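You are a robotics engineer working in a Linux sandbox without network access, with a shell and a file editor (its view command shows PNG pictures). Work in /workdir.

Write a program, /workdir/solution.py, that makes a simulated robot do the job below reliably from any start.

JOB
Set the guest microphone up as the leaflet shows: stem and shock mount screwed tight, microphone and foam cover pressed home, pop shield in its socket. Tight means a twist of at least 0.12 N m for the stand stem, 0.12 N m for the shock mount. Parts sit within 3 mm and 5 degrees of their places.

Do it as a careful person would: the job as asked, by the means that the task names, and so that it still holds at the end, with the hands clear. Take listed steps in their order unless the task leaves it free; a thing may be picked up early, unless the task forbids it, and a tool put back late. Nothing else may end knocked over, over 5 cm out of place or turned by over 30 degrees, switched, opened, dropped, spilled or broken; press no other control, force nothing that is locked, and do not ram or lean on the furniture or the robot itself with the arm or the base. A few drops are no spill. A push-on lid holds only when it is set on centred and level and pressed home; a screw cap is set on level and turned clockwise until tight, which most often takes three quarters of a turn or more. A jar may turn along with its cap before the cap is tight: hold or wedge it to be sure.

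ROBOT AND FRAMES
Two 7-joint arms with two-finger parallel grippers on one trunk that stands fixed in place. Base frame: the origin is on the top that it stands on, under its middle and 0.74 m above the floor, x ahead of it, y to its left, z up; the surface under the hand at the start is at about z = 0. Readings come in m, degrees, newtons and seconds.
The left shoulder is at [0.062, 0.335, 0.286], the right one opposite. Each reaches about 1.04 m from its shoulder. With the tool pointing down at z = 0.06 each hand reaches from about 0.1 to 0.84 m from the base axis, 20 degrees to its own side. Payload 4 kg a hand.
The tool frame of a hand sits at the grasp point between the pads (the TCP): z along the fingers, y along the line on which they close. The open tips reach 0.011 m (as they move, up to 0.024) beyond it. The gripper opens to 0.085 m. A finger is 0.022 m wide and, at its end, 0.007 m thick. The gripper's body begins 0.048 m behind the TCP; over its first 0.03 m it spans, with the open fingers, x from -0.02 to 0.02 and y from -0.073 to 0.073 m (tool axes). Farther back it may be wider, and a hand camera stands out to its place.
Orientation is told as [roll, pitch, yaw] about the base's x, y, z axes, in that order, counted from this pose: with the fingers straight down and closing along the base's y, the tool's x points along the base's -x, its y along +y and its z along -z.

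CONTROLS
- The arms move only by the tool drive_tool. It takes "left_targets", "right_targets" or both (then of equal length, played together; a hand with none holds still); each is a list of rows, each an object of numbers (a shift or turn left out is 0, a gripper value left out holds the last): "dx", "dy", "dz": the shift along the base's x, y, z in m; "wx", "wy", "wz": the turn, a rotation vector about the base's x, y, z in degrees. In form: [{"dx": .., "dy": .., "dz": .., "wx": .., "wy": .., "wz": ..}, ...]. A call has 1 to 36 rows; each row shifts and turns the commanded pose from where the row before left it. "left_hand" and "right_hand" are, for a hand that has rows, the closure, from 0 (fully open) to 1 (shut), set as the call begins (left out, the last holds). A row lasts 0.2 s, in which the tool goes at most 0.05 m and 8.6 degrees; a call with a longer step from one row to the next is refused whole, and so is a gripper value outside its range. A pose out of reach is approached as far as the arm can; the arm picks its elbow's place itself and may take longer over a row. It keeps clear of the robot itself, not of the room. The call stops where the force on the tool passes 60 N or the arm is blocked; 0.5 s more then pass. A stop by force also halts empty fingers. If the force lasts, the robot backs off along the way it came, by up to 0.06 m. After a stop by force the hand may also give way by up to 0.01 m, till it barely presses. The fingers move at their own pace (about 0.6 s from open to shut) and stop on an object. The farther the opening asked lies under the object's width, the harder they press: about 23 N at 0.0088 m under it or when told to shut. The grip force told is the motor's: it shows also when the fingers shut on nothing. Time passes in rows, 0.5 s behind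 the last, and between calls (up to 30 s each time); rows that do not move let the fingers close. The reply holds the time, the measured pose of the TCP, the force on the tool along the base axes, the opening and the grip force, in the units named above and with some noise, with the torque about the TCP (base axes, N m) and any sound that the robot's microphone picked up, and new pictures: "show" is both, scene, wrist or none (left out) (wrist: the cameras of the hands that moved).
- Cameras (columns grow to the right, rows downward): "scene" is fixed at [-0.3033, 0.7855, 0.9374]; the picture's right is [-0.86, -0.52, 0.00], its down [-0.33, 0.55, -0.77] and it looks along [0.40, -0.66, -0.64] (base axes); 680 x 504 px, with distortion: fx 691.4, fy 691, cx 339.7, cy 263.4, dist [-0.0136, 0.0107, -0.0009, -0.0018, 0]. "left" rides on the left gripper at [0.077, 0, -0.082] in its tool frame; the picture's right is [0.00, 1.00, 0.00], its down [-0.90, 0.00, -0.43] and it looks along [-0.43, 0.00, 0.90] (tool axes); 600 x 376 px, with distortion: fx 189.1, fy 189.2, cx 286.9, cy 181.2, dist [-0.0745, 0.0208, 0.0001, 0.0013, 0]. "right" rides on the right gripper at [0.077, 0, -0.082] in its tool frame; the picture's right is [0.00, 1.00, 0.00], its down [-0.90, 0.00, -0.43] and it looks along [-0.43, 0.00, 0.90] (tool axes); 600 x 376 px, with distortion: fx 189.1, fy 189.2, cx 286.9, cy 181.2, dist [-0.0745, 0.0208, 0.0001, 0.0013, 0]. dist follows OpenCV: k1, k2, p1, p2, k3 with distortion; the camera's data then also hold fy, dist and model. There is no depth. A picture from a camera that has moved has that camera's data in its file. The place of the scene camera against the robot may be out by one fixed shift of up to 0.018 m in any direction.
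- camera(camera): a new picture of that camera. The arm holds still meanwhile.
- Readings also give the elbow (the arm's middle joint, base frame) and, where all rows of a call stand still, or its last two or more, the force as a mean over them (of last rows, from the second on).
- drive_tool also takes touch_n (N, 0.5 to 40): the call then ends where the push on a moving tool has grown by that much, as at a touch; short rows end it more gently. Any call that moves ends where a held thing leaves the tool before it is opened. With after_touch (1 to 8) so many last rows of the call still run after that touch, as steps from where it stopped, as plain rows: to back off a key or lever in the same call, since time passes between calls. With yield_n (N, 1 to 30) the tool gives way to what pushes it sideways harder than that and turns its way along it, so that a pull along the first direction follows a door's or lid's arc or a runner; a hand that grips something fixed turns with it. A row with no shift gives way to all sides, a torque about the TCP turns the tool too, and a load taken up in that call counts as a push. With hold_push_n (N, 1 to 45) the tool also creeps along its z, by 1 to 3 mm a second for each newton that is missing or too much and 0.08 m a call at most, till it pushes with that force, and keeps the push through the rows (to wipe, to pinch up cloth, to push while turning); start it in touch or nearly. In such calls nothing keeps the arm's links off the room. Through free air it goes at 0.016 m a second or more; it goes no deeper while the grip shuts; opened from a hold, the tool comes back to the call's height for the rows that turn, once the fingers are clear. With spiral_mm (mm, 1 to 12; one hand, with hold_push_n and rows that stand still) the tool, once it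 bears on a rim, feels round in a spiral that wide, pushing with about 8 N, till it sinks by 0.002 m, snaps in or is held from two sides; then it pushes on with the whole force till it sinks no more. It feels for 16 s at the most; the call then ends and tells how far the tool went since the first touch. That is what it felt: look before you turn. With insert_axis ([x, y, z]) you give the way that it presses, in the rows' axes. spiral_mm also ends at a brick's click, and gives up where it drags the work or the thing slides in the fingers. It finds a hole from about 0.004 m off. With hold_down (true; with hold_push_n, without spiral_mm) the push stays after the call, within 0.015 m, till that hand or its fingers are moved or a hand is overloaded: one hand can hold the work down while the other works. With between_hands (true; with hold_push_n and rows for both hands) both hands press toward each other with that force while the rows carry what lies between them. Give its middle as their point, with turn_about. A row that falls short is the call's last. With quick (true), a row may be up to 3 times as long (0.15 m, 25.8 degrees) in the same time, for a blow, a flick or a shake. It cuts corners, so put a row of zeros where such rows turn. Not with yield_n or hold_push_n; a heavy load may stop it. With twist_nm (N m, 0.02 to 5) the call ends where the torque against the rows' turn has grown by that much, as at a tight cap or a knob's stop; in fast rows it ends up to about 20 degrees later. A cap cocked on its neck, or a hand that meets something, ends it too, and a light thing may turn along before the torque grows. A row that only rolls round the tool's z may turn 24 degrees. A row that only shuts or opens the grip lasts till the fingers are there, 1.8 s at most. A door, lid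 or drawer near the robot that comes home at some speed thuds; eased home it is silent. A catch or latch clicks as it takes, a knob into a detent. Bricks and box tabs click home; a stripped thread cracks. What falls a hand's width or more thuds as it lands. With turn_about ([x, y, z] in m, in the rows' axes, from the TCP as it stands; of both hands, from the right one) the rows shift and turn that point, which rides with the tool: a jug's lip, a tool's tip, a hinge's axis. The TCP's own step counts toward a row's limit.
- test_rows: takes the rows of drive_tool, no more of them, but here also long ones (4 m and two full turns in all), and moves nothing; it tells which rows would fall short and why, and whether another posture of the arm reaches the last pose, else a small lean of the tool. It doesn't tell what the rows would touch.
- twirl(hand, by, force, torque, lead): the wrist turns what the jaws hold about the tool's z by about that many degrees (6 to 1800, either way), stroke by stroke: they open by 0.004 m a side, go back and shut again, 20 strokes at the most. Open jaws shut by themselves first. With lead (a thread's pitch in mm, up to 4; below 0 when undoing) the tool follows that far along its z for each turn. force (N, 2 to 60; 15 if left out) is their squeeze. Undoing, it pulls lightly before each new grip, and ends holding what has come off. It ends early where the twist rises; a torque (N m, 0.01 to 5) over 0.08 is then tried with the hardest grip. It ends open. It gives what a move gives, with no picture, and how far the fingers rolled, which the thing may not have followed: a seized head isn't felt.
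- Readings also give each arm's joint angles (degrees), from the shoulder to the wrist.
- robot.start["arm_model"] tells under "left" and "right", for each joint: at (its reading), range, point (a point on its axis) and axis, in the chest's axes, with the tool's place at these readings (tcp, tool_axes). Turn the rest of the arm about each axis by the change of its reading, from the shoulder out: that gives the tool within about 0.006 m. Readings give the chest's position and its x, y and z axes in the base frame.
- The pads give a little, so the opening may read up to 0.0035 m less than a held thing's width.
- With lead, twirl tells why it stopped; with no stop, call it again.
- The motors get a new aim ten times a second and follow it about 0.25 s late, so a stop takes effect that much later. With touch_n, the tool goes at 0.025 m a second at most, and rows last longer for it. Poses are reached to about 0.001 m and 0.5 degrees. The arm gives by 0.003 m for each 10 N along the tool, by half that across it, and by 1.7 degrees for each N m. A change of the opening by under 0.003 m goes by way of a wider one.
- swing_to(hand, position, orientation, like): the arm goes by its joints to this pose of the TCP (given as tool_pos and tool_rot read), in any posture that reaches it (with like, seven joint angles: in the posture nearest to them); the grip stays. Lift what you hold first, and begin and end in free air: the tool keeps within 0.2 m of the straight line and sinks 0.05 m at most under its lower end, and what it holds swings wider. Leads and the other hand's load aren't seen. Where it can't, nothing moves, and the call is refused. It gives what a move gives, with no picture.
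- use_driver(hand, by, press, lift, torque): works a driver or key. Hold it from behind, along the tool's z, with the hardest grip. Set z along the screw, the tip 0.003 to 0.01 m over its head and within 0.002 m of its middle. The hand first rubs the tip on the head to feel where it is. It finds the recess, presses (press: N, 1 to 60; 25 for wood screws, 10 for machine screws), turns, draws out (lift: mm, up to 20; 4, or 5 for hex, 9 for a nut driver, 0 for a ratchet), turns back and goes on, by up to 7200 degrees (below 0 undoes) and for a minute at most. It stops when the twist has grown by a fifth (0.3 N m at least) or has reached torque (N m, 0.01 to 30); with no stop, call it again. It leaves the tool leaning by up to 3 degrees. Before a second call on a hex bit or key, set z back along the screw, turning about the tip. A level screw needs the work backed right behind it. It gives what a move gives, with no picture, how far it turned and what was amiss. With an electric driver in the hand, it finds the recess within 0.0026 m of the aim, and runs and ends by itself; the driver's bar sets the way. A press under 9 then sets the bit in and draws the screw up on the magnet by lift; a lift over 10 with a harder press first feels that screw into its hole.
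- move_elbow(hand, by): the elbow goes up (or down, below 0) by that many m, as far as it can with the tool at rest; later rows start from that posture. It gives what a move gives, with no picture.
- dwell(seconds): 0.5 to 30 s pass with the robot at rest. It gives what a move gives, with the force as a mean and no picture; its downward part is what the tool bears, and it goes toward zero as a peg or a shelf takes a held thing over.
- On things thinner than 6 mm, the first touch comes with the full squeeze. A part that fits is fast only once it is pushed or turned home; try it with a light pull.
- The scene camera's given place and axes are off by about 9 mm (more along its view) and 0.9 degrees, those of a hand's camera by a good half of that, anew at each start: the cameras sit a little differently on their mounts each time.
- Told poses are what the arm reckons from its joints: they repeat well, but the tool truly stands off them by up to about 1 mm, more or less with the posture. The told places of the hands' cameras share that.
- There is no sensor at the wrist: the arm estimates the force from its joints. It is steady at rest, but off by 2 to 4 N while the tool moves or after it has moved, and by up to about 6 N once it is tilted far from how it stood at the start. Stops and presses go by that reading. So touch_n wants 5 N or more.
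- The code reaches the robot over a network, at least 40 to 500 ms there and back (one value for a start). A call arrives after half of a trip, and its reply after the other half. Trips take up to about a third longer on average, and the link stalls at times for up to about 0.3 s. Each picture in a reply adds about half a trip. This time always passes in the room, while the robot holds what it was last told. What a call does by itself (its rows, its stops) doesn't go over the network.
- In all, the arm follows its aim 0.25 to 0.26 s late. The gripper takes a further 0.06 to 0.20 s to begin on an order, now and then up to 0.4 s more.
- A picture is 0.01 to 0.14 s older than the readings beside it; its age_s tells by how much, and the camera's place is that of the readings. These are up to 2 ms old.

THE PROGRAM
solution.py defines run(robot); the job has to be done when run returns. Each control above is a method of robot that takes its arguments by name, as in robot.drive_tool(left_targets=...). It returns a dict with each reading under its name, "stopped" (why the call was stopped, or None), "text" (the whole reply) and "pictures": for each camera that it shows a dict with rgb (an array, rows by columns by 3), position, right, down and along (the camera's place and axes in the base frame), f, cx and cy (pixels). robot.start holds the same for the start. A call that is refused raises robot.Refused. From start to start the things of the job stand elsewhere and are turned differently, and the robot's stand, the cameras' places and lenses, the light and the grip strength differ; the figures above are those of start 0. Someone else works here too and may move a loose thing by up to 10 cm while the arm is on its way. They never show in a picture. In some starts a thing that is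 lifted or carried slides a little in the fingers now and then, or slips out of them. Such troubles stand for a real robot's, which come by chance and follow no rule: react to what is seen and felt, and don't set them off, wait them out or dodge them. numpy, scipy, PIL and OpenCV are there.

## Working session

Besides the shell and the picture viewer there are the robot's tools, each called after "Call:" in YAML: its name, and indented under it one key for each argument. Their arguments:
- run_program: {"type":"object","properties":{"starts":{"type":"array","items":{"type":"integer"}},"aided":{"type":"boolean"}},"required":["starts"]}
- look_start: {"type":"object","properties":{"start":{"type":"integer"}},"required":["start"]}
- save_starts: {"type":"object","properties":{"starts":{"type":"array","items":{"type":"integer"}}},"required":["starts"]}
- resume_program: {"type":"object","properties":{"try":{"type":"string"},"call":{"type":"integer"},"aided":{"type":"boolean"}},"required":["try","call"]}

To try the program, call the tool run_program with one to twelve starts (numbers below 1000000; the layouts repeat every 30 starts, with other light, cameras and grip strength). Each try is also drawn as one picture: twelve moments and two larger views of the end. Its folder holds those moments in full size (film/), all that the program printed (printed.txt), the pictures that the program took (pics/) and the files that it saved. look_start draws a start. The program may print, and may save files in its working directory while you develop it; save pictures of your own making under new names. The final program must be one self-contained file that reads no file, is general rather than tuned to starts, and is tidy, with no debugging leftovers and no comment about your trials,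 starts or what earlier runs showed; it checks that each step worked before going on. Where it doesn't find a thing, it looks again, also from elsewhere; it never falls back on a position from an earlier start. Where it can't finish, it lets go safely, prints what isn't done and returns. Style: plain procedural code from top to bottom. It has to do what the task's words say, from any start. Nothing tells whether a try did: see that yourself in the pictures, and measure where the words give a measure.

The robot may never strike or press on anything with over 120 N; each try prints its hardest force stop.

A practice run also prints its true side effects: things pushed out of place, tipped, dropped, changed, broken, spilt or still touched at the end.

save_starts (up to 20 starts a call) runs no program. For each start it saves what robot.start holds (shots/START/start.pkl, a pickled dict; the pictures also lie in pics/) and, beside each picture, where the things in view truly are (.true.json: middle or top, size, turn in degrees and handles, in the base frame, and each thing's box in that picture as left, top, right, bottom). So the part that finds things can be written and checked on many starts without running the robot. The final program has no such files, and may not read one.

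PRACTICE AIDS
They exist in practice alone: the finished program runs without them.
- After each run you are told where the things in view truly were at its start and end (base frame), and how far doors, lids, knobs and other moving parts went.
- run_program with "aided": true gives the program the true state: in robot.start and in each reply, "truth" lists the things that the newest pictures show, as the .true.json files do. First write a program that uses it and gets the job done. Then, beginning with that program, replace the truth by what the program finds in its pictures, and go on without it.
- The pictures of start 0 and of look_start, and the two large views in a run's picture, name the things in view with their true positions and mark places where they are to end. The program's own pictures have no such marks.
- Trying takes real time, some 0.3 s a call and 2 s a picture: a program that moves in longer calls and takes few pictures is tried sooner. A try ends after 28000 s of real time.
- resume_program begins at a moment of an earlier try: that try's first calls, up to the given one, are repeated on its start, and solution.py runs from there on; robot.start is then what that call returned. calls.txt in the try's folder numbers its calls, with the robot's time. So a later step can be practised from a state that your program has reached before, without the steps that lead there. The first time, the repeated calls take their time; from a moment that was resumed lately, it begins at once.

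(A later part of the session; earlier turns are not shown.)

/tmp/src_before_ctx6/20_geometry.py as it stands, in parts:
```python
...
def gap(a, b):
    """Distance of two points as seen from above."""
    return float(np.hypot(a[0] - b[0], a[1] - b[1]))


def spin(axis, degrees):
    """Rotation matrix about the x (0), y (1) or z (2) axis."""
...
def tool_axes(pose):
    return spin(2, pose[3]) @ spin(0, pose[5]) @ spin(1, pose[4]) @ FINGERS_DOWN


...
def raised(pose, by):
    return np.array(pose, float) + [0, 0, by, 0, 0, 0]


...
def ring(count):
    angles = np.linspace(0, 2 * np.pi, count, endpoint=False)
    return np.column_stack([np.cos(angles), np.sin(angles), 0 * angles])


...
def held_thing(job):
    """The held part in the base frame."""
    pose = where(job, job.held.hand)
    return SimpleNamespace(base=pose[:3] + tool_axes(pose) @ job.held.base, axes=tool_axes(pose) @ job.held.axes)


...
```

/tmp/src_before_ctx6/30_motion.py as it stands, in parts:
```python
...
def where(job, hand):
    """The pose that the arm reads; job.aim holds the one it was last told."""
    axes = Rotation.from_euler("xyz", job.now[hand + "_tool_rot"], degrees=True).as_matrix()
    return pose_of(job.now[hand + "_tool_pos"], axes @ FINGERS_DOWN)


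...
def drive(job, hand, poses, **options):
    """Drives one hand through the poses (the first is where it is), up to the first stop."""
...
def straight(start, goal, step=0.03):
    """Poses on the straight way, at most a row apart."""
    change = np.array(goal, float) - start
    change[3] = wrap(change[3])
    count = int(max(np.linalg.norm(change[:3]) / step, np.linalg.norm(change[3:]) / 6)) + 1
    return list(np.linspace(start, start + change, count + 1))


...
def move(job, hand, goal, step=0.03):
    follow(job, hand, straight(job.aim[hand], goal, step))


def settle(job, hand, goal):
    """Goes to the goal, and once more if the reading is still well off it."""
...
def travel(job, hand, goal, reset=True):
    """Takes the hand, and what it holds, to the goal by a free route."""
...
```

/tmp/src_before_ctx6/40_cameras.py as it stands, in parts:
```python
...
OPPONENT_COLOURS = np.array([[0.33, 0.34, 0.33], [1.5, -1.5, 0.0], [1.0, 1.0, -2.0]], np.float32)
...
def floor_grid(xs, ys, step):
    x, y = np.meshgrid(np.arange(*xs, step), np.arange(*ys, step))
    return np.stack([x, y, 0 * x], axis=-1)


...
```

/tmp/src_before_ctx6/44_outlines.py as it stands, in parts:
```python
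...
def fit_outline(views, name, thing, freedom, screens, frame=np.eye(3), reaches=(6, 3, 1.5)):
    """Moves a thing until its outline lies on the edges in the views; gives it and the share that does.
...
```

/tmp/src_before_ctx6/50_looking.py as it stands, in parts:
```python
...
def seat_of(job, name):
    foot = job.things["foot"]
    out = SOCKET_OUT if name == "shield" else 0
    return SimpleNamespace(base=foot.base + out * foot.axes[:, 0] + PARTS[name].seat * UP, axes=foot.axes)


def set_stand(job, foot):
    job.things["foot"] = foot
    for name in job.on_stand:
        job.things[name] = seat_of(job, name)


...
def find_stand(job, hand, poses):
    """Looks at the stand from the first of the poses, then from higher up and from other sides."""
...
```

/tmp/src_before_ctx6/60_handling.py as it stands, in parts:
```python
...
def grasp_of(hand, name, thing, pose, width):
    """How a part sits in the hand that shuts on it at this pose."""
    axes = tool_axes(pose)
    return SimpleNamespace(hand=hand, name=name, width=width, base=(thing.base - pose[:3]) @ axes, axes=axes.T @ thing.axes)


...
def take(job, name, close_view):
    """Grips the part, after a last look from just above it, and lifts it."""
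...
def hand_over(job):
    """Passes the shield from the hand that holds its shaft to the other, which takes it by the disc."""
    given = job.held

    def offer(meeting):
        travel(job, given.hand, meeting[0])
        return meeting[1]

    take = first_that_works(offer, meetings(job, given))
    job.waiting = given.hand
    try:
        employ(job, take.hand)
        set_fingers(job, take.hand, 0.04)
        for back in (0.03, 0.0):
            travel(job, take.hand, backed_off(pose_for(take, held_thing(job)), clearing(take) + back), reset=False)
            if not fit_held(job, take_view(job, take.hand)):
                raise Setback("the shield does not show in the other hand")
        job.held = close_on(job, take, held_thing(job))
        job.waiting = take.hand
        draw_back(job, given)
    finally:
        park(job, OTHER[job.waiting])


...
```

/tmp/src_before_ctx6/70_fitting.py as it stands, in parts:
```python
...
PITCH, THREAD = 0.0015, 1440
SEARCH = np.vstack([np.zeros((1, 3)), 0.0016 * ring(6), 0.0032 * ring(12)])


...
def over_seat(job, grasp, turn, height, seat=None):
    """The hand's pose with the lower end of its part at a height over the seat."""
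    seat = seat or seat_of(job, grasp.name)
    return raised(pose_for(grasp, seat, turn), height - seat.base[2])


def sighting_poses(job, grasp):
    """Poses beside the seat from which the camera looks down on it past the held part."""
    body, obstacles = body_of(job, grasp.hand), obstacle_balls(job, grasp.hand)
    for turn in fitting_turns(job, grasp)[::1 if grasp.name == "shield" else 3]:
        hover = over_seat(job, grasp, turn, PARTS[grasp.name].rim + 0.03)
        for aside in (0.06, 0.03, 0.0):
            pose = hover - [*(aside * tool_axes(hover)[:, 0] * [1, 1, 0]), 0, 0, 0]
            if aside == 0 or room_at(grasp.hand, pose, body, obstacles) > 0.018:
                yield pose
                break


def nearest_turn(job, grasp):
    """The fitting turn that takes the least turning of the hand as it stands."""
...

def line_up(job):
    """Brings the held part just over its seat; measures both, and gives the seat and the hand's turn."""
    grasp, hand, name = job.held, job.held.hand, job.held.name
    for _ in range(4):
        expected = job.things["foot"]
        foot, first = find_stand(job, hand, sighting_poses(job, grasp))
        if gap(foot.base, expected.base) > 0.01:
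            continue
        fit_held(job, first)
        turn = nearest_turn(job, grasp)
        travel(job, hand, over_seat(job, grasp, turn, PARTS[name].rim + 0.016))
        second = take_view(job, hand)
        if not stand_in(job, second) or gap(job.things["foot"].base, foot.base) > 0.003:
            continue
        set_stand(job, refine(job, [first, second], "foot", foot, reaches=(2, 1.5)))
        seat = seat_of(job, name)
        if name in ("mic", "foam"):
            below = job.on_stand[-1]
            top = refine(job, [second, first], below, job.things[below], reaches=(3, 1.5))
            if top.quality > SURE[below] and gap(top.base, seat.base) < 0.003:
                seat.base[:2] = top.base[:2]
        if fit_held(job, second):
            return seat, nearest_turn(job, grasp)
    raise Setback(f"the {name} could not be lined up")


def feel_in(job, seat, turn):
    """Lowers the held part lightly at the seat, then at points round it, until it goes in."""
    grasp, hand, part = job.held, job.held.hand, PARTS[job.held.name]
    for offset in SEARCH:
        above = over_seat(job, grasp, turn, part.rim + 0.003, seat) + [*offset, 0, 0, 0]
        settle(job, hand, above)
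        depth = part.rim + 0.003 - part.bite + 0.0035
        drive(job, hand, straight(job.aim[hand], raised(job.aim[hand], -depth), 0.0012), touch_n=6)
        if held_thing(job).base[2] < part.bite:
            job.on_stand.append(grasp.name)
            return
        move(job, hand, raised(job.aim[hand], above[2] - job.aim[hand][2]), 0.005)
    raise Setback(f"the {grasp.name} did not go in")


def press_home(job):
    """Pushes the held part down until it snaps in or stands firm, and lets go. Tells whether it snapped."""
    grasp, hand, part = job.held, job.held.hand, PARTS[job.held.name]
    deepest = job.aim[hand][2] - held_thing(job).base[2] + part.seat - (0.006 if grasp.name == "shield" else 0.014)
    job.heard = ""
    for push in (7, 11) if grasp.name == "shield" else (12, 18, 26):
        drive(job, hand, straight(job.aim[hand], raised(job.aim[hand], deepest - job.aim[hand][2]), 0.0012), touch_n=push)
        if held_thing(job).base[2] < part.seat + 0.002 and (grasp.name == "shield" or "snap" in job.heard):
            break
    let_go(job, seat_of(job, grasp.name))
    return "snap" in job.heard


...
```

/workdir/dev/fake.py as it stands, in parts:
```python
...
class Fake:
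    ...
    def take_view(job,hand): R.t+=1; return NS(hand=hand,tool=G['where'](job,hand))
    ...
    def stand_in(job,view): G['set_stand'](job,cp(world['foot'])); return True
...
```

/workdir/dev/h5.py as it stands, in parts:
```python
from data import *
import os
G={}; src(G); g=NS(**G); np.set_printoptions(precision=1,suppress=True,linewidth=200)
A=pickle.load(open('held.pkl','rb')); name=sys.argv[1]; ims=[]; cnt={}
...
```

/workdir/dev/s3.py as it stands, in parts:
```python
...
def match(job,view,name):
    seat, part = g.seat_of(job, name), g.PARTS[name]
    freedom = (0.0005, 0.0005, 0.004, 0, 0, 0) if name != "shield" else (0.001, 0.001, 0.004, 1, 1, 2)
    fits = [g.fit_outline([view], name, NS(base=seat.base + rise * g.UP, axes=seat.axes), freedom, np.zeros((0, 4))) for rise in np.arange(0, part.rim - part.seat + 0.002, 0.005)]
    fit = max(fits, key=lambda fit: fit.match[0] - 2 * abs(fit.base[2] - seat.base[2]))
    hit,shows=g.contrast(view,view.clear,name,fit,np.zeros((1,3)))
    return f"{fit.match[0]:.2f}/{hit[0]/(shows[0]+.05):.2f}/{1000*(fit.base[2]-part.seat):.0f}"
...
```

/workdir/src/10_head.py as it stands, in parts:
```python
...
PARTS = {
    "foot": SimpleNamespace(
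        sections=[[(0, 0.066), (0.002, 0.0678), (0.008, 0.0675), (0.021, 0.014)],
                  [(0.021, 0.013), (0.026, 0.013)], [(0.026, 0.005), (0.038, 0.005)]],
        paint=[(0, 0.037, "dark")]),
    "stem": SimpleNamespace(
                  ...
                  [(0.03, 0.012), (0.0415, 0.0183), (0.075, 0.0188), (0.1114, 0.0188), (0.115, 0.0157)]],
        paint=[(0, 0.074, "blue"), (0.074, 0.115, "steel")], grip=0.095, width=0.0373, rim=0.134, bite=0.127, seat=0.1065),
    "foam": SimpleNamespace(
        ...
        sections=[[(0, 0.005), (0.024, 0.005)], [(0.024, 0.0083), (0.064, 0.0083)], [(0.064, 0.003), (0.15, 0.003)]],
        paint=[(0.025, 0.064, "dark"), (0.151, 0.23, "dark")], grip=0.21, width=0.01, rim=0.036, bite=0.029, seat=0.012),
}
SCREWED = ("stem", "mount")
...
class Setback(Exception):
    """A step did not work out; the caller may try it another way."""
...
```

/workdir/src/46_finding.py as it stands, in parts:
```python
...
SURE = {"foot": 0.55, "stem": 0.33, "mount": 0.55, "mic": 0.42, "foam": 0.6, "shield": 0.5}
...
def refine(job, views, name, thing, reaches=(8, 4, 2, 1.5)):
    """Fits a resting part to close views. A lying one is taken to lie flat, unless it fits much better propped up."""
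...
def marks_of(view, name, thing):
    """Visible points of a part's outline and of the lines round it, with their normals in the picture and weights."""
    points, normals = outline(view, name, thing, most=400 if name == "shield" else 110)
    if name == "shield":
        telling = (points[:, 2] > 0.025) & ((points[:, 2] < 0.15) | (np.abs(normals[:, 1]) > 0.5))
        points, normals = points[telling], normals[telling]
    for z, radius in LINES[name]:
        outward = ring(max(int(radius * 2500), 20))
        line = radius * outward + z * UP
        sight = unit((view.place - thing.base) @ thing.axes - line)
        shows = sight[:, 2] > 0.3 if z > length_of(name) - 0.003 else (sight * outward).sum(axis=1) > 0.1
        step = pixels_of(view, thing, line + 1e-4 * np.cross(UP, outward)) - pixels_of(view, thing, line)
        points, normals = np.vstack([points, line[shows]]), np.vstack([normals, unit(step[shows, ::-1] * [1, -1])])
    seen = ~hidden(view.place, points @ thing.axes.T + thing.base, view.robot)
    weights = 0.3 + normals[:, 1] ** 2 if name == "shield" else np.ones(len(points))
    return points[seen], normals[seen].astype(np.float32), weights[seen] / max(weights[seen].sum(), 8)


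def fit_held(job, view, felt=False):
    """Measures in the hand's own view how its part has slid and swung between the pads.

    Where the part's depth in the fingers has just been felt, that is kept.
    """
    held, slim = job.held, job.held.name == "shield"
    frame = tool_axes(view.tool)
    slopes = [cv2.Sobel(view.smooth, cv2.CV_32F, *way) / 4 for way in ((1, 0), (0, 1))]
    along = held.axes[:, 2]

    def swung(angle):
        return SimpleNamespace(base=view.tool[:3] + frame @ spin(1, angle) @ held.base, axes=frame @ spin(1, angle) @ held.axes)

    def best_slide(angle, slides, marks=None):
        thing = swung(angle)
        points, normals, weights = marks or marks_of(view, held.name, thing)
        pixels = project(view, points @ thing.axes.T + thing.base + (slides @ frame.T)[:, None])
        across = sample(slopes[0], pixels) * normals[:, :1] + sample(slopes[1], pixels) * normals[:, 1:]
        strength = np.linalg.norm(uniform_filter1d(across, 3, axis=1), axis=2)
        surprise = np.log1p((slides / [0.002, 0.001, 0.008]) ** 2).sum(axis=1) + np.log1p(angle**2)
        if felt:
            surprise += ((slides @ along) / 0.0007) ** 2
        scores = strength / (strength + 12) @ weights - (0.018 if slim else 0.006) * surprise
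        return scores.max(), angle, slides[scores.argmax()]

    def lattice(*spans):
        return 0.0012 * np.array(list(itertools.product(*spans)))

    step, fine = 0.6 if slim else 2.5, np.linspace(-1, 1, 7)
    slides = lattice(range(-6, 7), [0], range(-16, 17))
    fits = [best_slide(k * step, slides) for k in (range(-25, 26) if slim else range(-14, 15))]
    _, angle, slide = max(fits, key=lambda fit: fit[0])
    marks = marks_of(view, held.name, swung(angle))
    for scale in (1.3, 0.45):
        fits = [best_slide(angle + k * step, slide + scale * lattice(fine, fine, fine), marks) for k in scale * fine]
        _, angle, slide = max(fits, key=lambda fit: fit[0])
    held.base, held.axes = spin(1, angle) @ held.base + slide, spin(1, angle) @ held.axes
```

View /workdir/pics/a.png

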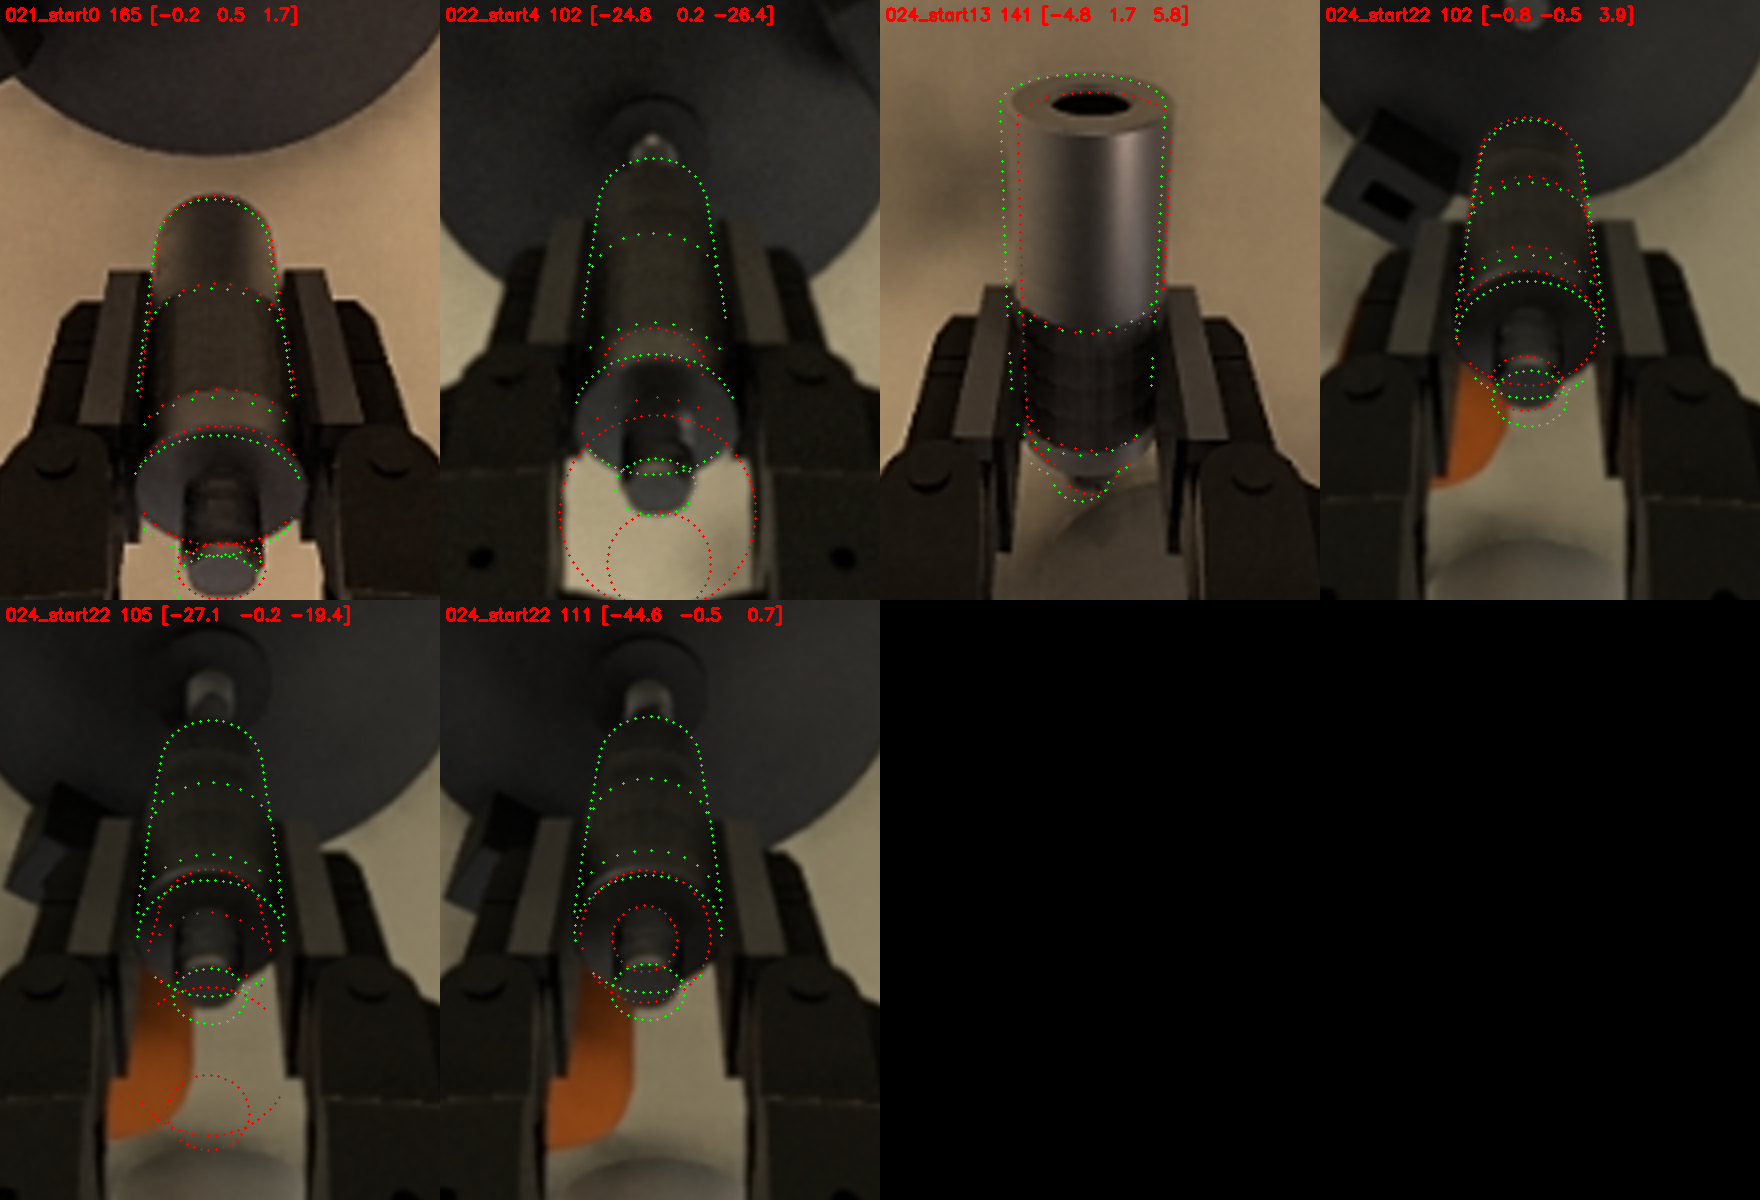

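```bash
cd /workdir; python - <<'E'
p='src/46_finding.py'; s=open(p).read()
s=s.replace("weights[seen] / max(weights[seen].sum(), 8)","weights[seen]")
s=s.replace('''    slopes = [cv2.Sobel(view.smooth, cv2.CV_32F, *way) / 4 for way in ((1, 0), (0, 1))]
''','''    tones = np.sqrt(cv2.GaussianBlur(view.rgb.astype(np.float32), (0, 0), 0.7)) @ OPPONENT_COLOURS.T
    slopes = [cv2.Sobel(tones, cv2.CV_32F, *way) for way in ((1, 0), (0, 1))]
''')
s=s.replace('''    def best_slide(angle''','''    expected_weight = marks_of(view, held.name, swung(0))[2].sum()

    def best_slide(angle''')
s=s.replace('''        scores = strength / (strength + 12) @ weights - (0.018 if slim else 0.006) * surprise
''','''        support = strength / (strength + float(os.environ.get('G0',2.5))) @ weights / max(weights.sum(), expected_weight, 8)
        scores = support - float(os.environ.get('PW',1))*(0.018 if slim else 0.006) * surprise
''')
s=s.replace("range(-14, 15))]","range(-8, 9))]")
open(p,'w').write("import os\n"+s)
E
cd dev; for g in 1.5 3; do (G0=$g python h4.py stem shield > /tmp/n1.txt 2>&1 & G0=$g python h4.py mount > /tmp/n2.txt 2>&1; wait); echo G0 $g; cat /tmp/n1.txt /tmp/n2.txt; done
```

```text
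G0 1.5
stem none 52 mean [-0.7  0.   1.2] p50 [0.7 0.5 1.1 0. ] p90 [1.7 1.5 2.4 0.4] max [5.1 2.1 6.  0.7] fail 0 0.3s
stem slid 52 mean [-0.8  0.   1.3] p50 [0.9 0.5 1.1 0. ] p90 [1.7 1.6 2.6 0.4] max [5.9 2.1 7.  0.8] fail 0 0.3s
stem touch 52 mean [-0.1 -0.   0.2] p50 [0.7 0.5 0.3 0.4] p90 [1.6 1.4 0.9 1. ] max [4.3 2.1 1.9 9.4] fail 0 0.3s
stem swung 52 mean [-1.3 -0.   1.6] p50 [1.  0.5 1.6 0.7] p90 [2.  1.4 3.2 5.9] max [11.   1.9 18.6 11.1] fail 0 0.3s
shield none 40 mean [-0.7 -0.2 -0.1] p50 [1.6 0.3 0.6 0.3] p90 [3.8 0.8 1.  1. ] max [27.   1.6  2.2  7.6] fail 0 0.3s
shield slid 40 mean [-1.2 -0.1 -0.4] p50 [1.4 0.3 0.8 0.3] p90 [4.6 0.9 1.7 1.6] max [25.6  1.6 20.7  7.1] fail 0 0.3s
shield touch 40 mean [ 0.5 -0.2 -0.1] p50 [1.6 0.3 0.2 0.3] p90 [4.2 0.7 0.6 1.1] max [15.3  1.6  0.8  3.8] fail 0 0.3s
shield swung 40 mean [ 6.4 -0.  -2. ] p50 [11.7  0.3  0.8  3.3] p90 [27.7  0.7  6.1  9. ] max [37.6  1.6 20.  10.6] fail 0 0.3s
mount none 42 mean [ 0.3  0.1 -0.4] p50 [0.6 0.5 0.8 0. ] p90 [1.3 1.5 1.5 0.4] max [6.4 2.1 4.7 1.1] fail 0 0.6s
mount slid 42 mean [ 0.2  0.  -0.4] p50 [0.7 0.5 0.9 0. ] p90 [1.8 1.4 1.8 0.7] max [6.5 2.1 3.1 4.4] fail 0 0.6s
mount touch 42 mean [ 0.3  0.1 -0.3] p50 [0.5 0.5 0.4 0. ] p90 [1.  1.4 0.8 0.4] max [1.6 1.9 1.1 4.4] fail 0 0.6s
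mount swung 42 mean [ 0.1  0.1 -0.3] p50 [0.7 0.5 0.9 0.4] p90 [2.2 1.5 1.6 3.9] max [12.2  2.1  4.2  9.5] fail 0 0.6s
G0 3
stem none 52 mean [-0.7  0.   1.2] p50 [0.7 0.5 1.  0. ] p90 [1.7 1.6 2.4 0.4] max [5.1 1.9 5.5 0.8] fail 0 0.3s
stem slid 52 mean [-0.8  0.   1.3] p50 [0.9 0.5 1.1 0. ] p90 [1.8 1.5 2.7 0.4] max [5.6 2.1 6.6 0.8] fail 0 0.3s
stem touch 52 mean [-0.1  0.   0.2] p50 [0.7 0.5 0.4 0.4] p90 [1.5 1.5 0.7 1.1] max [ 5.4  2.1  3.2 12.2] fail 0 0.3s
stem swung 52 mean [-1.3 -0.   1.6] p50 [1.  0.6 1.6 0.6] p90 [1.9 1.5 3.2 5.8] max [11.2  1.9 18.6 11.1] fail 0 0.3s
shield none 40 mean [-1.3 -0.2 -0.9] p50 [1.9 0.3 0.7 0.3] p90 [4.8 1.2 1.1 1.3] max [26.8  1.7 19.9  7.6] fail 0 0.3s
shield slid 40 mean [-0.8 -0.2 -0.8] p50 [1.6 0.3 0.8 0.4] p90 [5.6 0.9 1.8 1.6] max [25.7  1.7 22.3  7.1] fail 0 0.3s
shield touch 40 mean [-0.8 -0.2 -0.2] p50 [1.6 0.2 0.2 0.4] p90 [4.3 0.9 0.6 1.4] max [26.4  1.6  1.7  8.1] fail 0 0.3s
shield swung 40 mean [ 4.5 -0.1 -1.3] p50 [4.4 0.3 0.9 2. ] p90 [27.7  0.9  3.7  8.5] max [37.6  1.6 20.  10.4] fail 0 0.3s
mount none 42 mean [ 0.3  0.1 -0.5] p50 [0.6 0.5 0.9 0. ] p90 [1.3 1.6 1.5 0.4] max [6.6 2.1 3.2 1.5] fail 0 0.5s
mount slid 42 mean [ 0.2  0.  -0.4] p50 [0.6 0.5 0.8 0.4] p90 [1.8 1.4 1.6 0.7] max [6.5 2.1 3.2 4.4] fail 0 0.5s
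mount touch 42 mean [ 0.2  0.1 -0.4] p50 [0.5 0.6 0.4 0. ] p90 [1.2 1.4 0.8 0.7] max [2.6 1.9 1.1 4.4] fail 0 0.5s
mount swung 42 mean [ 0.2  0.1 -0.3] p50 [0.7 0.4 0.9 0.4] p90 [2.4 1.6 1.6 2.4] max [12.   2.1  4.6  9.1] fail 0 0.5s
```

```bash
cd /workdir; python - <<'E'
p='src/46_finding.py'; s=open(p).read()
s=s.replace("import os\n","",1).replace("float(os.environ.get('G0',2.5))","2").replace("float(os.environ.get('PW',1))*","")
open(p,'w').write(s)
p='src/10_head.py'; s=open(p).read()
s=s.replace("rim=0.134, bite=0.127","rim=0.134, bite=0.125").replace("rim=0.036, bite=0.029","rim=0.036, bite=0.026")
open(p,'w').write(s)
p='src/70_fitting.py'; s=open(p).read()
s=s.replace("SEARCH = np.vstack([np.zeros((1, 3)), 0.0016 * ring(6), 0.0032 * ring(12)])\n","HOVER = 0.025\n")
s=s.replace("for aside in (0.06, 0.03, 0.0):","for aside in (0.075, 0.055, 0.035, 0.0):")
a=s.index("def line_up"); b=s.index("def press_home")
s=s[:a]+'''def line_up(job):
    """Brings the held part just over its seat; measures both, and gives the seat and the hand's turn."""
    grasp, hand, name = job.held, job.held.hand, job.held.name
    felt = False
    for _ in range(6):
        expected = job.things["foot"]
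        foot, first = find_stand(job, hand, sighting_poses(job, grasp))
        if gap(foot.base, expected.base) > 0.01:
            continue
        fit_held(job, first, felt)
        turn = nearest_turn(job, grasp)
        travel(job, hand, over_seat(job, grasp, turn, PARTS[name].rim + HOVER))
        second = take_view(job, hand)
        if not stand_in(job, second) or gap(job.things["foot"].base, foot.base) > 0.003:
            continue
        set_stand(job, refine(job, [first, second], "foot", foot, reaches=(2, 1.5)))
        seat = seat_of(job, name)
        if name in ("mic", "foam"):
            below = job.on_stand[-1]
            top = refine(job, [second, first], below, job.things[below], reaches=(3, 1.5))
            if top.quality > SURE[below] and gap(top.base, seat.base) < 0.003:
                seat.base[:2] = top.base[:2]
        error = feel_depth(job, seat, turn)
        felt = error is not None
        if felt and abs(error) < 0.0035:
            fit_held(job, first, felt)
            return seat, turn
        move(job, hand, raised(job.aim[hand], HOVER), 0.01)
    raise Setback(f"the {name} could not be lined up")


def touch_down(job, depth, push=6):
    """Lowers the hand gently by up to a depth; tells whether its part came to bear on something."""
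    pose = job.aim[job.held.hand]
    return bool(drive(job, job.held.hand, straight(pose, raised(pose, -depth), 0.0012), touch_n=push)["stopped"])


def feel_depth(job, seat, turn):
    """Sets the held part lightly on the rim, beside the way in, to learn how deep it sits in the fingers.

    Gives by how much that was misjudged, or None if the rim was not met.
    """
    grasp, hand, part = job.held, job.held.hand, PARTS[job.held.name]
    above = over_seat(job, grasp, turn, part.rim + HOVER, seat)
    above[:3] += 0.0065 * (seat.axes[:, 0] if grasp.name == "shield" else tool_axes(above)[:, 1])
    move(job, hand, above)
    if not touch_down(job, HOVER + 0.01):
        move(job, hand, above, 0.01)
        return None
    error = part.rim - held_thing(job).base[2]
    grasp.base = grasp.base + error * grasp.axes[:, 2]
    move(job, hand, raised(job.aim[hand], 0.004), 0.005)
    return error


def feel_in(job, seat, turn):
    """Lowers the held part lightly where the way in is likeliest, given the tries that met the rim, until it goes in."""
    grasp, hand, part = job.held, job.held.hand, PARTS[job.held.name]
    centre = over_seat(job, grasp, turn, part.rim + 0.003, seat)
    spots = floor_grid((-0.0068, 0.007), (-0.0068, 0.007), 0.0004).reshape(-1, 3)
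    belief = (4 + ((spots @ spin(2, centre[3]) / [0.0017, 0.0013, 1]) ** 2).sum(axis=1)) ** -3
    catches = np.exp(-(cdist(spots, spots) / 0.0013) ** 4)
    for _ in range(20):
        settle(job, hand, centre + [*spots[(catches @ belief).argmax()], 0, 0, 0])
        touch_down(job, part.rim - part.bite + 0.0065)
        landing = held_thing(job).base
        if landing[2] < part.bite and grasp.name in SCREWED:
            fit_held(job, take_view(job, hand))
        if held_thing(job).base[2] < part.bite:
            job.on_stand.append(grasp.name)
            return
        if not part.bite < landing[2] < part.rim + 0.0025:
            raise Setback(f"the {grasp.name} has moved in the fingers")
        belief *= 1 - 0.9 * catches[cdist([(landing - seat.base) * [1, 1, 0]], spots).argmin()]
        move(job, hand, raised(job.aim[hand], centre[2] - job.aim[hand][2]), 0.005)
    raise Setback(f"the {grasp.name} did not go in")


'''+s[b:]
s=s.replace('''        drive(job, hand, straight(job.aim[hand], raised(job.aim[hand], deepest - job.aim[hand][2]), 0.0012), touch_n=push)
''','''        touch_down(job, job.aim[hand][2] - deepest, push)
''')
open(p,'w').write(s)
p='src/60_handling.py'; s=open(p).read()
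s=s.replace('''        travel(job, given.hand, meeting[0])
        return meeting[1]
''','''        travel(job, given.hand, meeting[0])
        fit_held(job, take_view(job, given.hand))
        return meeting[1]
''')
s=s.replace('''            if not fit_held(job, take_view(job, take.hand)):
                raise Setback("the shield does not show in the other hand")
''','''            pose = where(job, given.hand)
            fit = fit_outline([take_view(job, take.hand)], "shield", held_thing(job), (0.002, 0.002, 0.002, 5, 1.5, 1),
                              np.zeros((0, 4)), tool_axes(pose), (8, 4, 2, 1.5))
            if fit.match[0] < 0.3:
                raise Setback("the shield does not show in the other hand")
            job.held = given = grasp_of(given.hand, "shield", fit, pose, given.width)
''')
open(p,'w').write(s)
E
dev/seg.sh 024_start21 'hand_over' 25 40 | cut -c1-260 | grep -v '^ *[0-9]* drive_tool' | head -60; cat dev/fake.py dev/f3.py
```

```text
>> line_up
314 [800.1] drive r {(36,[.1574,.3804,.0274,.5,-.3,137.2])} -> p[.3717,-.5019,.2957] r[.1,1.2,-131.5] F[.9,.1,0] o0.0 the held thing left the tool; the commanded pose is now the measured one 
!! SETBACK in travel right : the shield slipped out of the fingers
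> regain_footing
315 [801.5] drive r {(2,[0,0,0,0,0,0]),right_hand: .694} -> p[.371,-.5028,.2958] r[.2,1.1,-131.5] F[.5,1.7,.8] o0.0261  
> install shield
>> fetch shield
>>> locate shield
317 [802.9] drive r {(4,[-.0255,-.0447,-.0207,-.9,.8,11.5])} -> p[.3454,-.5474,.2743] r[0,.3,-120.0] F[3.3,.7,.4] o0.0261  
318 [803.6] drive r {(1,[0,0,0,0,0,0])} -> p[.3456,-.5469,.2747] r[.1,.3,-120.0] F[3.1,.7,.4] o0.0261  
  = recognise shield mid[.295,-.462,.0083] z0.0083 y121.3 t90.0 q0.76 TRUE [.292,-.46,.008] y135.0 t91 z-.004
320 [807.8] drive r {(7,[-.0772,.0396,-.1717,0,0,0])} -> p[.2681,-.5078,.1036] r[0,.3,-120.0] F[.1,2.5,.6] o0.0261  
321 [808.5] drive r {(1,[0,0,0,0,0,0])} -> p[.2684,-.508,.104] r[.1,.3,-120.0] F[.2,1.5,-.3] o0.0261  
  = recognise shield mid[.2934,-.4603,.0067] z0.0098 y121.8 t91.5 q0.87 TRUE [.292,-.46,.008] y135.0 t91 z-.004
>>> take shield
322 [813.1] drive r {(2,[0,0,0,0,0,0]),right_hand: .741} -> p[.2684,-.508,.104] r[0,.3,-120.0] F[0,1.9,-.3] o0.022  
324 [820.9] drive r {(36,[.0252,.0451,-.0072,.1,11.2,-118.1])} -> p[.293,-.4634,.0958] r[-.4,-13.5,122.1] F[1.8,.7,-.2] o0.022  
325 [822.0] drive r {(2,[0,0,-.0424,0,0,0])} -> p[.2933,-.4631,.0535] r[-.3,-13.5,122.2] F[1.2,0,.9] o0.022  
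326 [823.1] move_ r {by: .4} -> p[.2935,-.4631,.0538] r[-.4,-13.4,122.1] F[1.9,-1.3,1.4] o0.022  SHORT
327 [823.9] drive r {(1,[0,0,0,0,0,0])} -> p[.2935,-.4629,.0539] r[-.4,-13.4,122.2] F[1.7,-1.4,1.3] o0.022  
328 [824.8] drive r {(1,[0,.0001,0,0,0,0])} -> p[.2935,-.4629,.0538] r[-.4,-13.4,122.1] F[1.9,-1.8,1.1] o0.022  
329 [826.5] drive r {(6,[-.0034,.0058,-.0282,0,0,0]),touch_n: 9} -> p[.2899,-.4576,.0262] r[-.4,-13.4,122.1] F[3.0,0,3.0] o0.022  
330 [827.7] drive r {(2,[0,0,0,0,0,0]),right_hand: 1.0} -> p[.2902,-.4563,.0266] r[-.4,-13.4,122.1] F[2.1,2.6,2.5] o0.0061  
331 [829.4] drive r {(6,[0,0,.045,0,0,0])} -> p[.2904,-.4573,.0711] r[-.4,-13.3,122.1] F[1.4,1.2,-1.5] o0.0061  
  = take shield held shield base[.1197,0,-.0116] axis[-.966,0,.258] mid[.2927,-.4608,.0516] z0.0549 y122.0 t91.6 TRUE [.292,-.461,.052] y157.0 t91 z0.04
>>> hand_over
333 [837.7] drive r {(36,[-.0108,.5217,.1897,44.0,12.9,-31.7])} -> p[.2786,.0646,.2598] r[-.6,-59.9,90.6] F[2.9,.7,-.9] o0.0061  
334 [838.8] drive r {(2,[0,0,-.0568,0,0,0])} -> p[.2788,.0647,.2033] r[-.7,-59.9,90.6] F[2.9,.6,-.1] o0.0061  
335 [840.5] swing l {position: [-.024,.43,.42],orientation: [0,0,-140.0],like: [-130.0,-25.034,0,103.56,0,101.474,90.0]} -> p[-.0232,.4295,.42] r[0,0,-140.0] F[2.4,-.6,.1] o0.0  
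336 [847.8] swing l {position: [.178,.275,.42],orientation: [0,0,65.0],like: [25.0,-25.034,0,103.56,0,101.474,90.0]} -> p[.1783,.2751,.4195] r[.1,-.1,65.1] F[2.0,1.8,1.7] o0.0  
337 [849.3] drive l {(2,[0,0,0,0,0,0]),left_hand: .0} -> p[.1783,.2751,.4195] r[.1,-.1,65.1] F[.9,.6,1.7] o0.0847  
338 [850.7] drive l {(2,[0,0,0,0,0,0]),left_hand: .529} -> p[.1783,.2751,.4194] r[.1,-.1,65.1] F[.8,.2,1.4] o0.0403  
340 [857.5] drive l {(31,[.0997,-.0681,-.1017,-20.7,31.7,114.9])} -> p[.2782,.2076,.318] r[44.9,.7,-180.0] F[1.7,1.3,1.6] o0.0403  
341 [858.3] drive l {(1,[0,0,0,0,0,0])} -> p[.278,.2075,.3184] r[44.7,.8,180.0] F[1.8,1.6,.3] o0.0403  
  = fit_held True held shield base[.1296,.0039,-.0152] axis[-.967,.005,.256] mid[.2746,.0679,.1804] z0.0990 y90.8 t44.9 TRUE [.279,.075,.187] y-90.0 t45 z0.1
343 [859.5] drive l {(2,[-.005,-.0297,-.0276,.1,-.2,.2])} -> p[.2724,.1776,.2906] r[44.9,.6,-179.7] F[2.4,2.6,-.3] o0.0403  
344 [860.2] drive l {(1,[0,0,0,0,0,0])} -> p[.2725,.1779,.2908] r[44.8,.7,-179.6] F[2.7,1.5,-.2] o0.0403  
  = fit_held True held shield base[.1272,.0039,-.0147] axis[-.967,.007,.256] mid[.2744,.0695,.1822] z0.1008 y91.0 t45.0 TRUE [.279,.075,.187] y-90.0 t45 z0.1
345 [861.2] drive l {(1,[-.0005,.0016,.0017,0,0,.1])} -> p[.2722,.1793,.2918] r[44.8,.8,-179.6] F[1.6,.5,-1.4] o0.0403  
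346 [864.1] drive l {(12,[.0007,-.0424,-.0425,0,0,0]),touch_n: 9} -> p[.2733,.1378,.2502] r[44.8,.7,-179.7] F[3.0,2.0,.2] o0.04  
347 [865.5] drive l {(2,[0,0,0,0,0,0]),left_hand: 1.0} -> p[.2734,.1378,.2501] r[44.9,.7,-179.6] F[3.4,2.1,.4] o0.0099  
348 [866.7] drive r {(2,[0,0,0,0,0,0]),right_hand: .741} -> p[.279,.0648,.2035] r[-.7,-59.9,90.7] F[2.5,.1,.1] o0.022  
349 [868.0] drive r {(4,[0,-.0271,.0157,0,0,0])} -> p[.279,.0376,.2186] r[-.8,-59.9,90.7] F[4.9,.7,-.1] o0.022  
351 [875.9] drive r {(36,[-.1032,-.3148,.1665,-13.7,-42.7,120.7])} -> p[.1759,-.277,.3855] r[-2.5,-16.5,-144.0] F[-.8,1.1,1.1] o0.022  
352 [881.4] drive r {(24,[.001,.0013,.0344,10.3,-14.1,79.9])} -> p[.1772,-.2756,.4196] r[.1,.1,-64.6] F[2.4,.1,-.5] o0.022  
353 [883.2] move_ r {by: .4} -> p[.1771,-.2759,.4198] r[0,0,-64.7] F[2.3,.6,0] o0.022  SHORT
354 [884.5] drive r {(2,[0,0,0,0,0,0]),right_hand: 1.0} -> p[.1771,-.2759,.4198] r[0,.1,-64.7] F[1.7,.5,-.1] o0.0  
355 [885.3] swing r {position: [.178,-.275,.42],orientation: [0,0,-65.0],like: [25.0,-25.034,0,103.56,0,101.474,90.0]} -> p[.1777,-.2751,.4198] r[0,0,-64.7] F[.5,.8,.9] o0.0  
356 [892.6] swing r {position: [-.024,-.43,.42],orientation: [0,0,140.0],like: [-130.0,-25.034,0,103.56,0,101.474,90.0]} -> p[-.0236,-.4299,.4199] r[0,0,140.1] F[2.8,.5,-1.2] o0.0  
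357 [894.3] swing r {position: [-.138,-.528,.42],orientation: [0,0,135.0],like: [-135.0,-4.548,0,90.109,0,94.439,90.0]} -> p[-.1389,-.5283,.4197] r[-.1,.1,135.3] F[3.4,1.3,-.6] o0.0  
>> line_up
359 [901.3] drive l {(32,[.026,-.2824,.028,41.6,-14.5,-40.3])} -> p[.2992,-.1448,.278] r[0,.2,139.5] F[3.2,-.8,1.1] o0.0099  
360 [902.1] drive l {(1,[0,0,0,0,0,0])} -> p[.2992,-.1448,.2781] r[0,.2,139.6] F[3.0,-.3,1.4] o0.0099  
  = stand_in True mid[.3063,-.2303,.019] z0.0000 y49.8 t0.0 q0.97 TRUE [.305,-.23,.019] y50.0 t0 z0.0
  = fit_held True held shield base[.001,-.0003,.2081] axis[.014,.002,-1.0] mid[.3015,-.1467,.1849] z0.0700 y49.6 t0.6 TRUE [.302,-.148,.186] y-130.0 t1 z0.07
362 [903.3] drive l {(2,[.0425,-.0365,-.0173,-.6,-.5,-.1])} -> p[.3422,-.1822,.2612] r[0,.8,139.6] F[1.7,1.9,-.7] o0.0099  
363 [904.1] drive l {(1,[0,0,0,0,0,0])} -> p[.3417,-.182,.261] r[0,.9,139.5] F[3.1,1.4,-.8] o0.0099  
  = stand_in True mid[.306,-.2302,.019] z0.0000 y50.6 t0.0 q0.95 TRUE [.305,-.23,.019] y50.0 t0 z0.0
  = fit_held True held shield base[.0038,-.0004,.2079] axis[-.001,.002,-1.0] mid[.3457,-.1852,.1682] z0.0532 y49.5 t1.0 TRUE [.345,-.185,.169] y-130.0 t0 z0.054
  = line_up mid[.3438,-.1842,.127] z0.0120 y50.8 t0.0 TRUE [.345,-.185,.169] y-130.0 t0 z0.054 turn 0
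# kinematic stand-in for planning tests: perception is replaced by the true state
import pickle,sys,glob,json,time,copy,numpy as np
sys.path.insert(0,'/workdir/dev'); import data
from types import SimpleNamespace as NS
from scipy.spatial.transform import Rotation
G={}; data.src(G); g=NS(**G)
def stock(s):
    return pickle.load(open('/workdir/dev/stocks.pkl','rb'))[s]
class Fake:
    class Refused(Exception): pass
    def __init__(s,world):
        s.world=world; s.pose={h:np.array([0.28,0.17*k,0.4,0,0,0.]) for h,k in g.SIDE.items()}; s.open={h:0.0852 for h in g.SIDE}; s.held=None; s.t=0; s.drop=None; s.turned={}; s.events=[]; s.minroom=(1,None)
        s.start=s.reply()
    def reply(s,**k):
        r=dict(stopped=None,text='',time=s.t)
        for h,p in s.pose.items():
            a=G['posture'](h,p); s.last=getattr(s,'last',{}); a=a or s.last.get(h); s.last[h]=a
            r[h+'_tool_pos']=p[:3].tolist(); r[h+'_tool_rot']=Rotation.from_matrix(g.tool_axes(p)@g.FINGERS_DOWN).as_euler('xyz',degrees=True).tolist()
            r[h+'_opening']=s.open[h]; r[h+'_elbow']=a.elbow.tolist(); r[h+'_joint angles']=a.joints; r[h+'_contact_force']=[0,0,0]
        r.update(k); return r
    def test_rows(s,**k): return dict(text='')
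    def move_elbow(s,**k): return s.reply()
    def swing_to(s,hand,position,orientation,like):
        s.pose[hand]=g.pose_of(position,Rotation.from_euler('xyz',orientation,degrees=True).as_matrix()@g.FINGERS_DOWN); s.t+=3; return s.reply()
    def twirl(s,hand,by,**k):
        n=s.near(hand); s.t+=9; done=min(by,1440-s.turned.get(n,0)); s.turned[n]=s.turned.get(n,0)+done; s.pose[hand][3]=g.wrap(s.pose[hand][3]-done)
        s.world[n].base[2]=g.PARTS[n].seat+0.006*(1-s.turned[n]/1440)
        return s.reply(stopped='torque asked for' if done<by else None,**{'fingers rolled':done})
    def near(s,h):
        best=None
        for n,t in s.world.items():
            if n=='foot': continue
            loc=(s.pose[h][:3]-t.base)@t.axes
            if np.hypot(*loc[:2])<0.022 and 0.02<loc[2]<g.length_of(n): best=n
        return best
    def drive_tool(s,touch_n=None,show=None,**k):
        heard=''
        for h in g.SIDE:
            if h+'_hand' in k:
                o=0.0852*(1-k[h+'_hand']); n=s.near(h) if not s.held or s.held.hand!=h else s.held.name
                if n:
                    z=((s.pose[h][:3]-s.world[n].base)@s.world[n].axes)[2]; w=g.PARTS[n].width if n!='shield' or z>0.16 else 0.0166 if z<0.07 else 0.006
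                    if o<w: o=w; s.held=G['grasp_of'](h,n,s.world[n],s.pose[h],w); s.travelled=0
                    elif s.held and s.held.hand==h: s.held=None
                s.open[h]=o; s.t+=0.6
            for r in k.get(h+'_targets',[]):
                v=[r.get(x,0) for x in('dx','dy','dz','wx','wy','wz')]; p=s.pose[h]; s.t+=0.2
                assert np.linalg.norm(v[:3])<=0.05 and (np.linalg.norm(v[3:])<=8.6 or (np.linalg.norm(v[3:])<=24 and np.linalg.norm(v[:3])<1e-9)),v
                p=s.pose[h]=g.pose_of(p[:3]+v[:3],Rotation.from_rotvec(v[3:],degrees=True).as_matrix()@g.tool_axes(p))
                if s.held and s.held.hand==h:
                    n=s.held.name; t=s.world[n]=NS(base=p[:3]+g.tool_axes(p)@s.held.base,axes=g.tool_axes(p)@s.held.axes); s.travelled+=np.hypot(*v[:2])
                    if s.drop and s.drop(s,n): s.held=None; s.open[h]=0; return s.reply(stopped='the held thing left the tool')
                    if touch_n and g.stands(t) and g.gap(t.base,s.world['foot'].base)<0.07 and t.base[2]<g.PARTS[n].seat:
                        s.pose[h][2]+=g.PARTS[n].seat-t.base[2]; t.base[2]=g.PARTS[n].seat; return s.reply(stopped='force changed',heard='snap')
        s.t+=0.7; return s.reply()
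def simulate(layout,drop=None,verbose=False,done=(),edit=None,skip=()):
    S=copy.deepcopy(stock(layout)); world=S['world']
    if edit: edit(world,S)
    R=Fake(world); R.drop=drop; R.S=S; J=[]
    def cp(t,q=1.0): return NS(base=t.base.copy(),axes=t.axes.copy(),quality=q,match=[1.0])
    def take_stock(job):
        J.append(job); job.table=S['table']; job.wood=S['wood']; job.leaflet=S['leaflet']; job.wall=S['wall']; job.things={n:cp(t) for n,t in world.items()}; G['map_boards'](job)
        for n in done: job.on_stand.append(n); job.things[n]=G['seat_of'](job,n); world[n]=cp(job.things[n])
        if 'after' in S: S['after'](job,world)
        R.job=job
    def take_view(job,hand): R.t+=1; return NS(hand=hand,tool=G['where'](job,hand))
    def recognise(job,view,name,near): return cp(world[name]) if g.gap(g.middle_of(name,world[name]),near)<0.16 else None
    def guess_place(job,views,name): job.things[name]=cp(world[name]); return True
    def stand_in(job,view): G['set_stand'](job,cp(world['foot'])); return True
    G.update(take_stock=take_stock,take_view=take_view,recognise=recognise,guess_place=guess_place,stand_in=stand_in,fit_held=lambda job,v:True,
             refine=lambda job,v,name,thing,**k:cp(world[name]),seen_height=lambda job,h,n:world[n].base[2],unfold=lambda job:None)
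    if 'orig' not in G:
        G['orig']={n:G[n] for n in 'install take set_down hand_over travel line_up look_at fetch'.split()}
    def wrap(n):
        def f(job,*a,**k):
            if n=='install' and a[0] in list(done)+list(skip): return
            if time.process_time()-t0>60: raise TimeoutError
            if n in('take','set_down','hand_over'): R.events.append(n[0]+(':'+a[0] if n=='take' else ''))
            try:
                r=G['orig'][n](job,*a,**k)
                if n=='take': R.events[-1]+=f"{job.held.hand[0].upper()}{g.slant_of(R.pose[job.held.hand]):.0f}"
                return r
            except (G['Setback'],G['Slip']) as e:
                if not getattr(e,'told',0):
                    R.events.append(f'!{n}:{str(e)[:22]}'); e.told=1
                    if verbose: verbose(n,job,a,e)
                raise
        return f
    for n in G['orig']: G[n]=wrap(n)
    out=[]; G['print']=lambda *a:out.append(a[0]); t0=time.process_time()
    try: G['run'](R)
    except TimeoutError: out.append('TIMEOUT')
    R.out=out; R.cpu=time.process_time()-t0; return R
def squeeze(ev):
    o=[]
    for e in ev:
        if o and o[-1][0]==e: o[-1][1]+=1
        else: o.append([e,1])
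    return ' '.join(e+(f'x{k}' if k>1 else '') for e,k in o)
if __name__=='__main__':
    for s in (map(int,sys.argv[1:]) if sys.argv[1:] else range(30)):
        R=simulate(s); print(s,f't{R.t:.0f} cpu{R.cpu:.0f}',squeeze(R.events)[:330],*R.out,flush=True)
from f4 import *
for name in os.environ.get('P','shield').split():
  order=list(g.PARTS)[1:]; from collections import Counter; C=Counter()
  for L in map(int,sys.argv[1:]):
    for rep in range(int(os.environ.get('N',2))):
        drop,st=dropper(L,rep,name); R=simulate(L,drop=drop,done=order[:order.index(name)],skip=order[order.index(name)+1:])
        ev=squeeze(R.events).replace('t:','').replace(name,''); ev=ev[ev.find('slipped')+7:]
        if R.out or R.cpu>15: print(name,f'{L}/{rep}',st.get('pose'),f'c{R.cpu:.0f}',ev[:110],'FAIL' if R.out else '',flush=True)
        else: C[(R.events.count('s'),R.events.count('h'))]+=1
  print(name,dict(C),flush=True)
```

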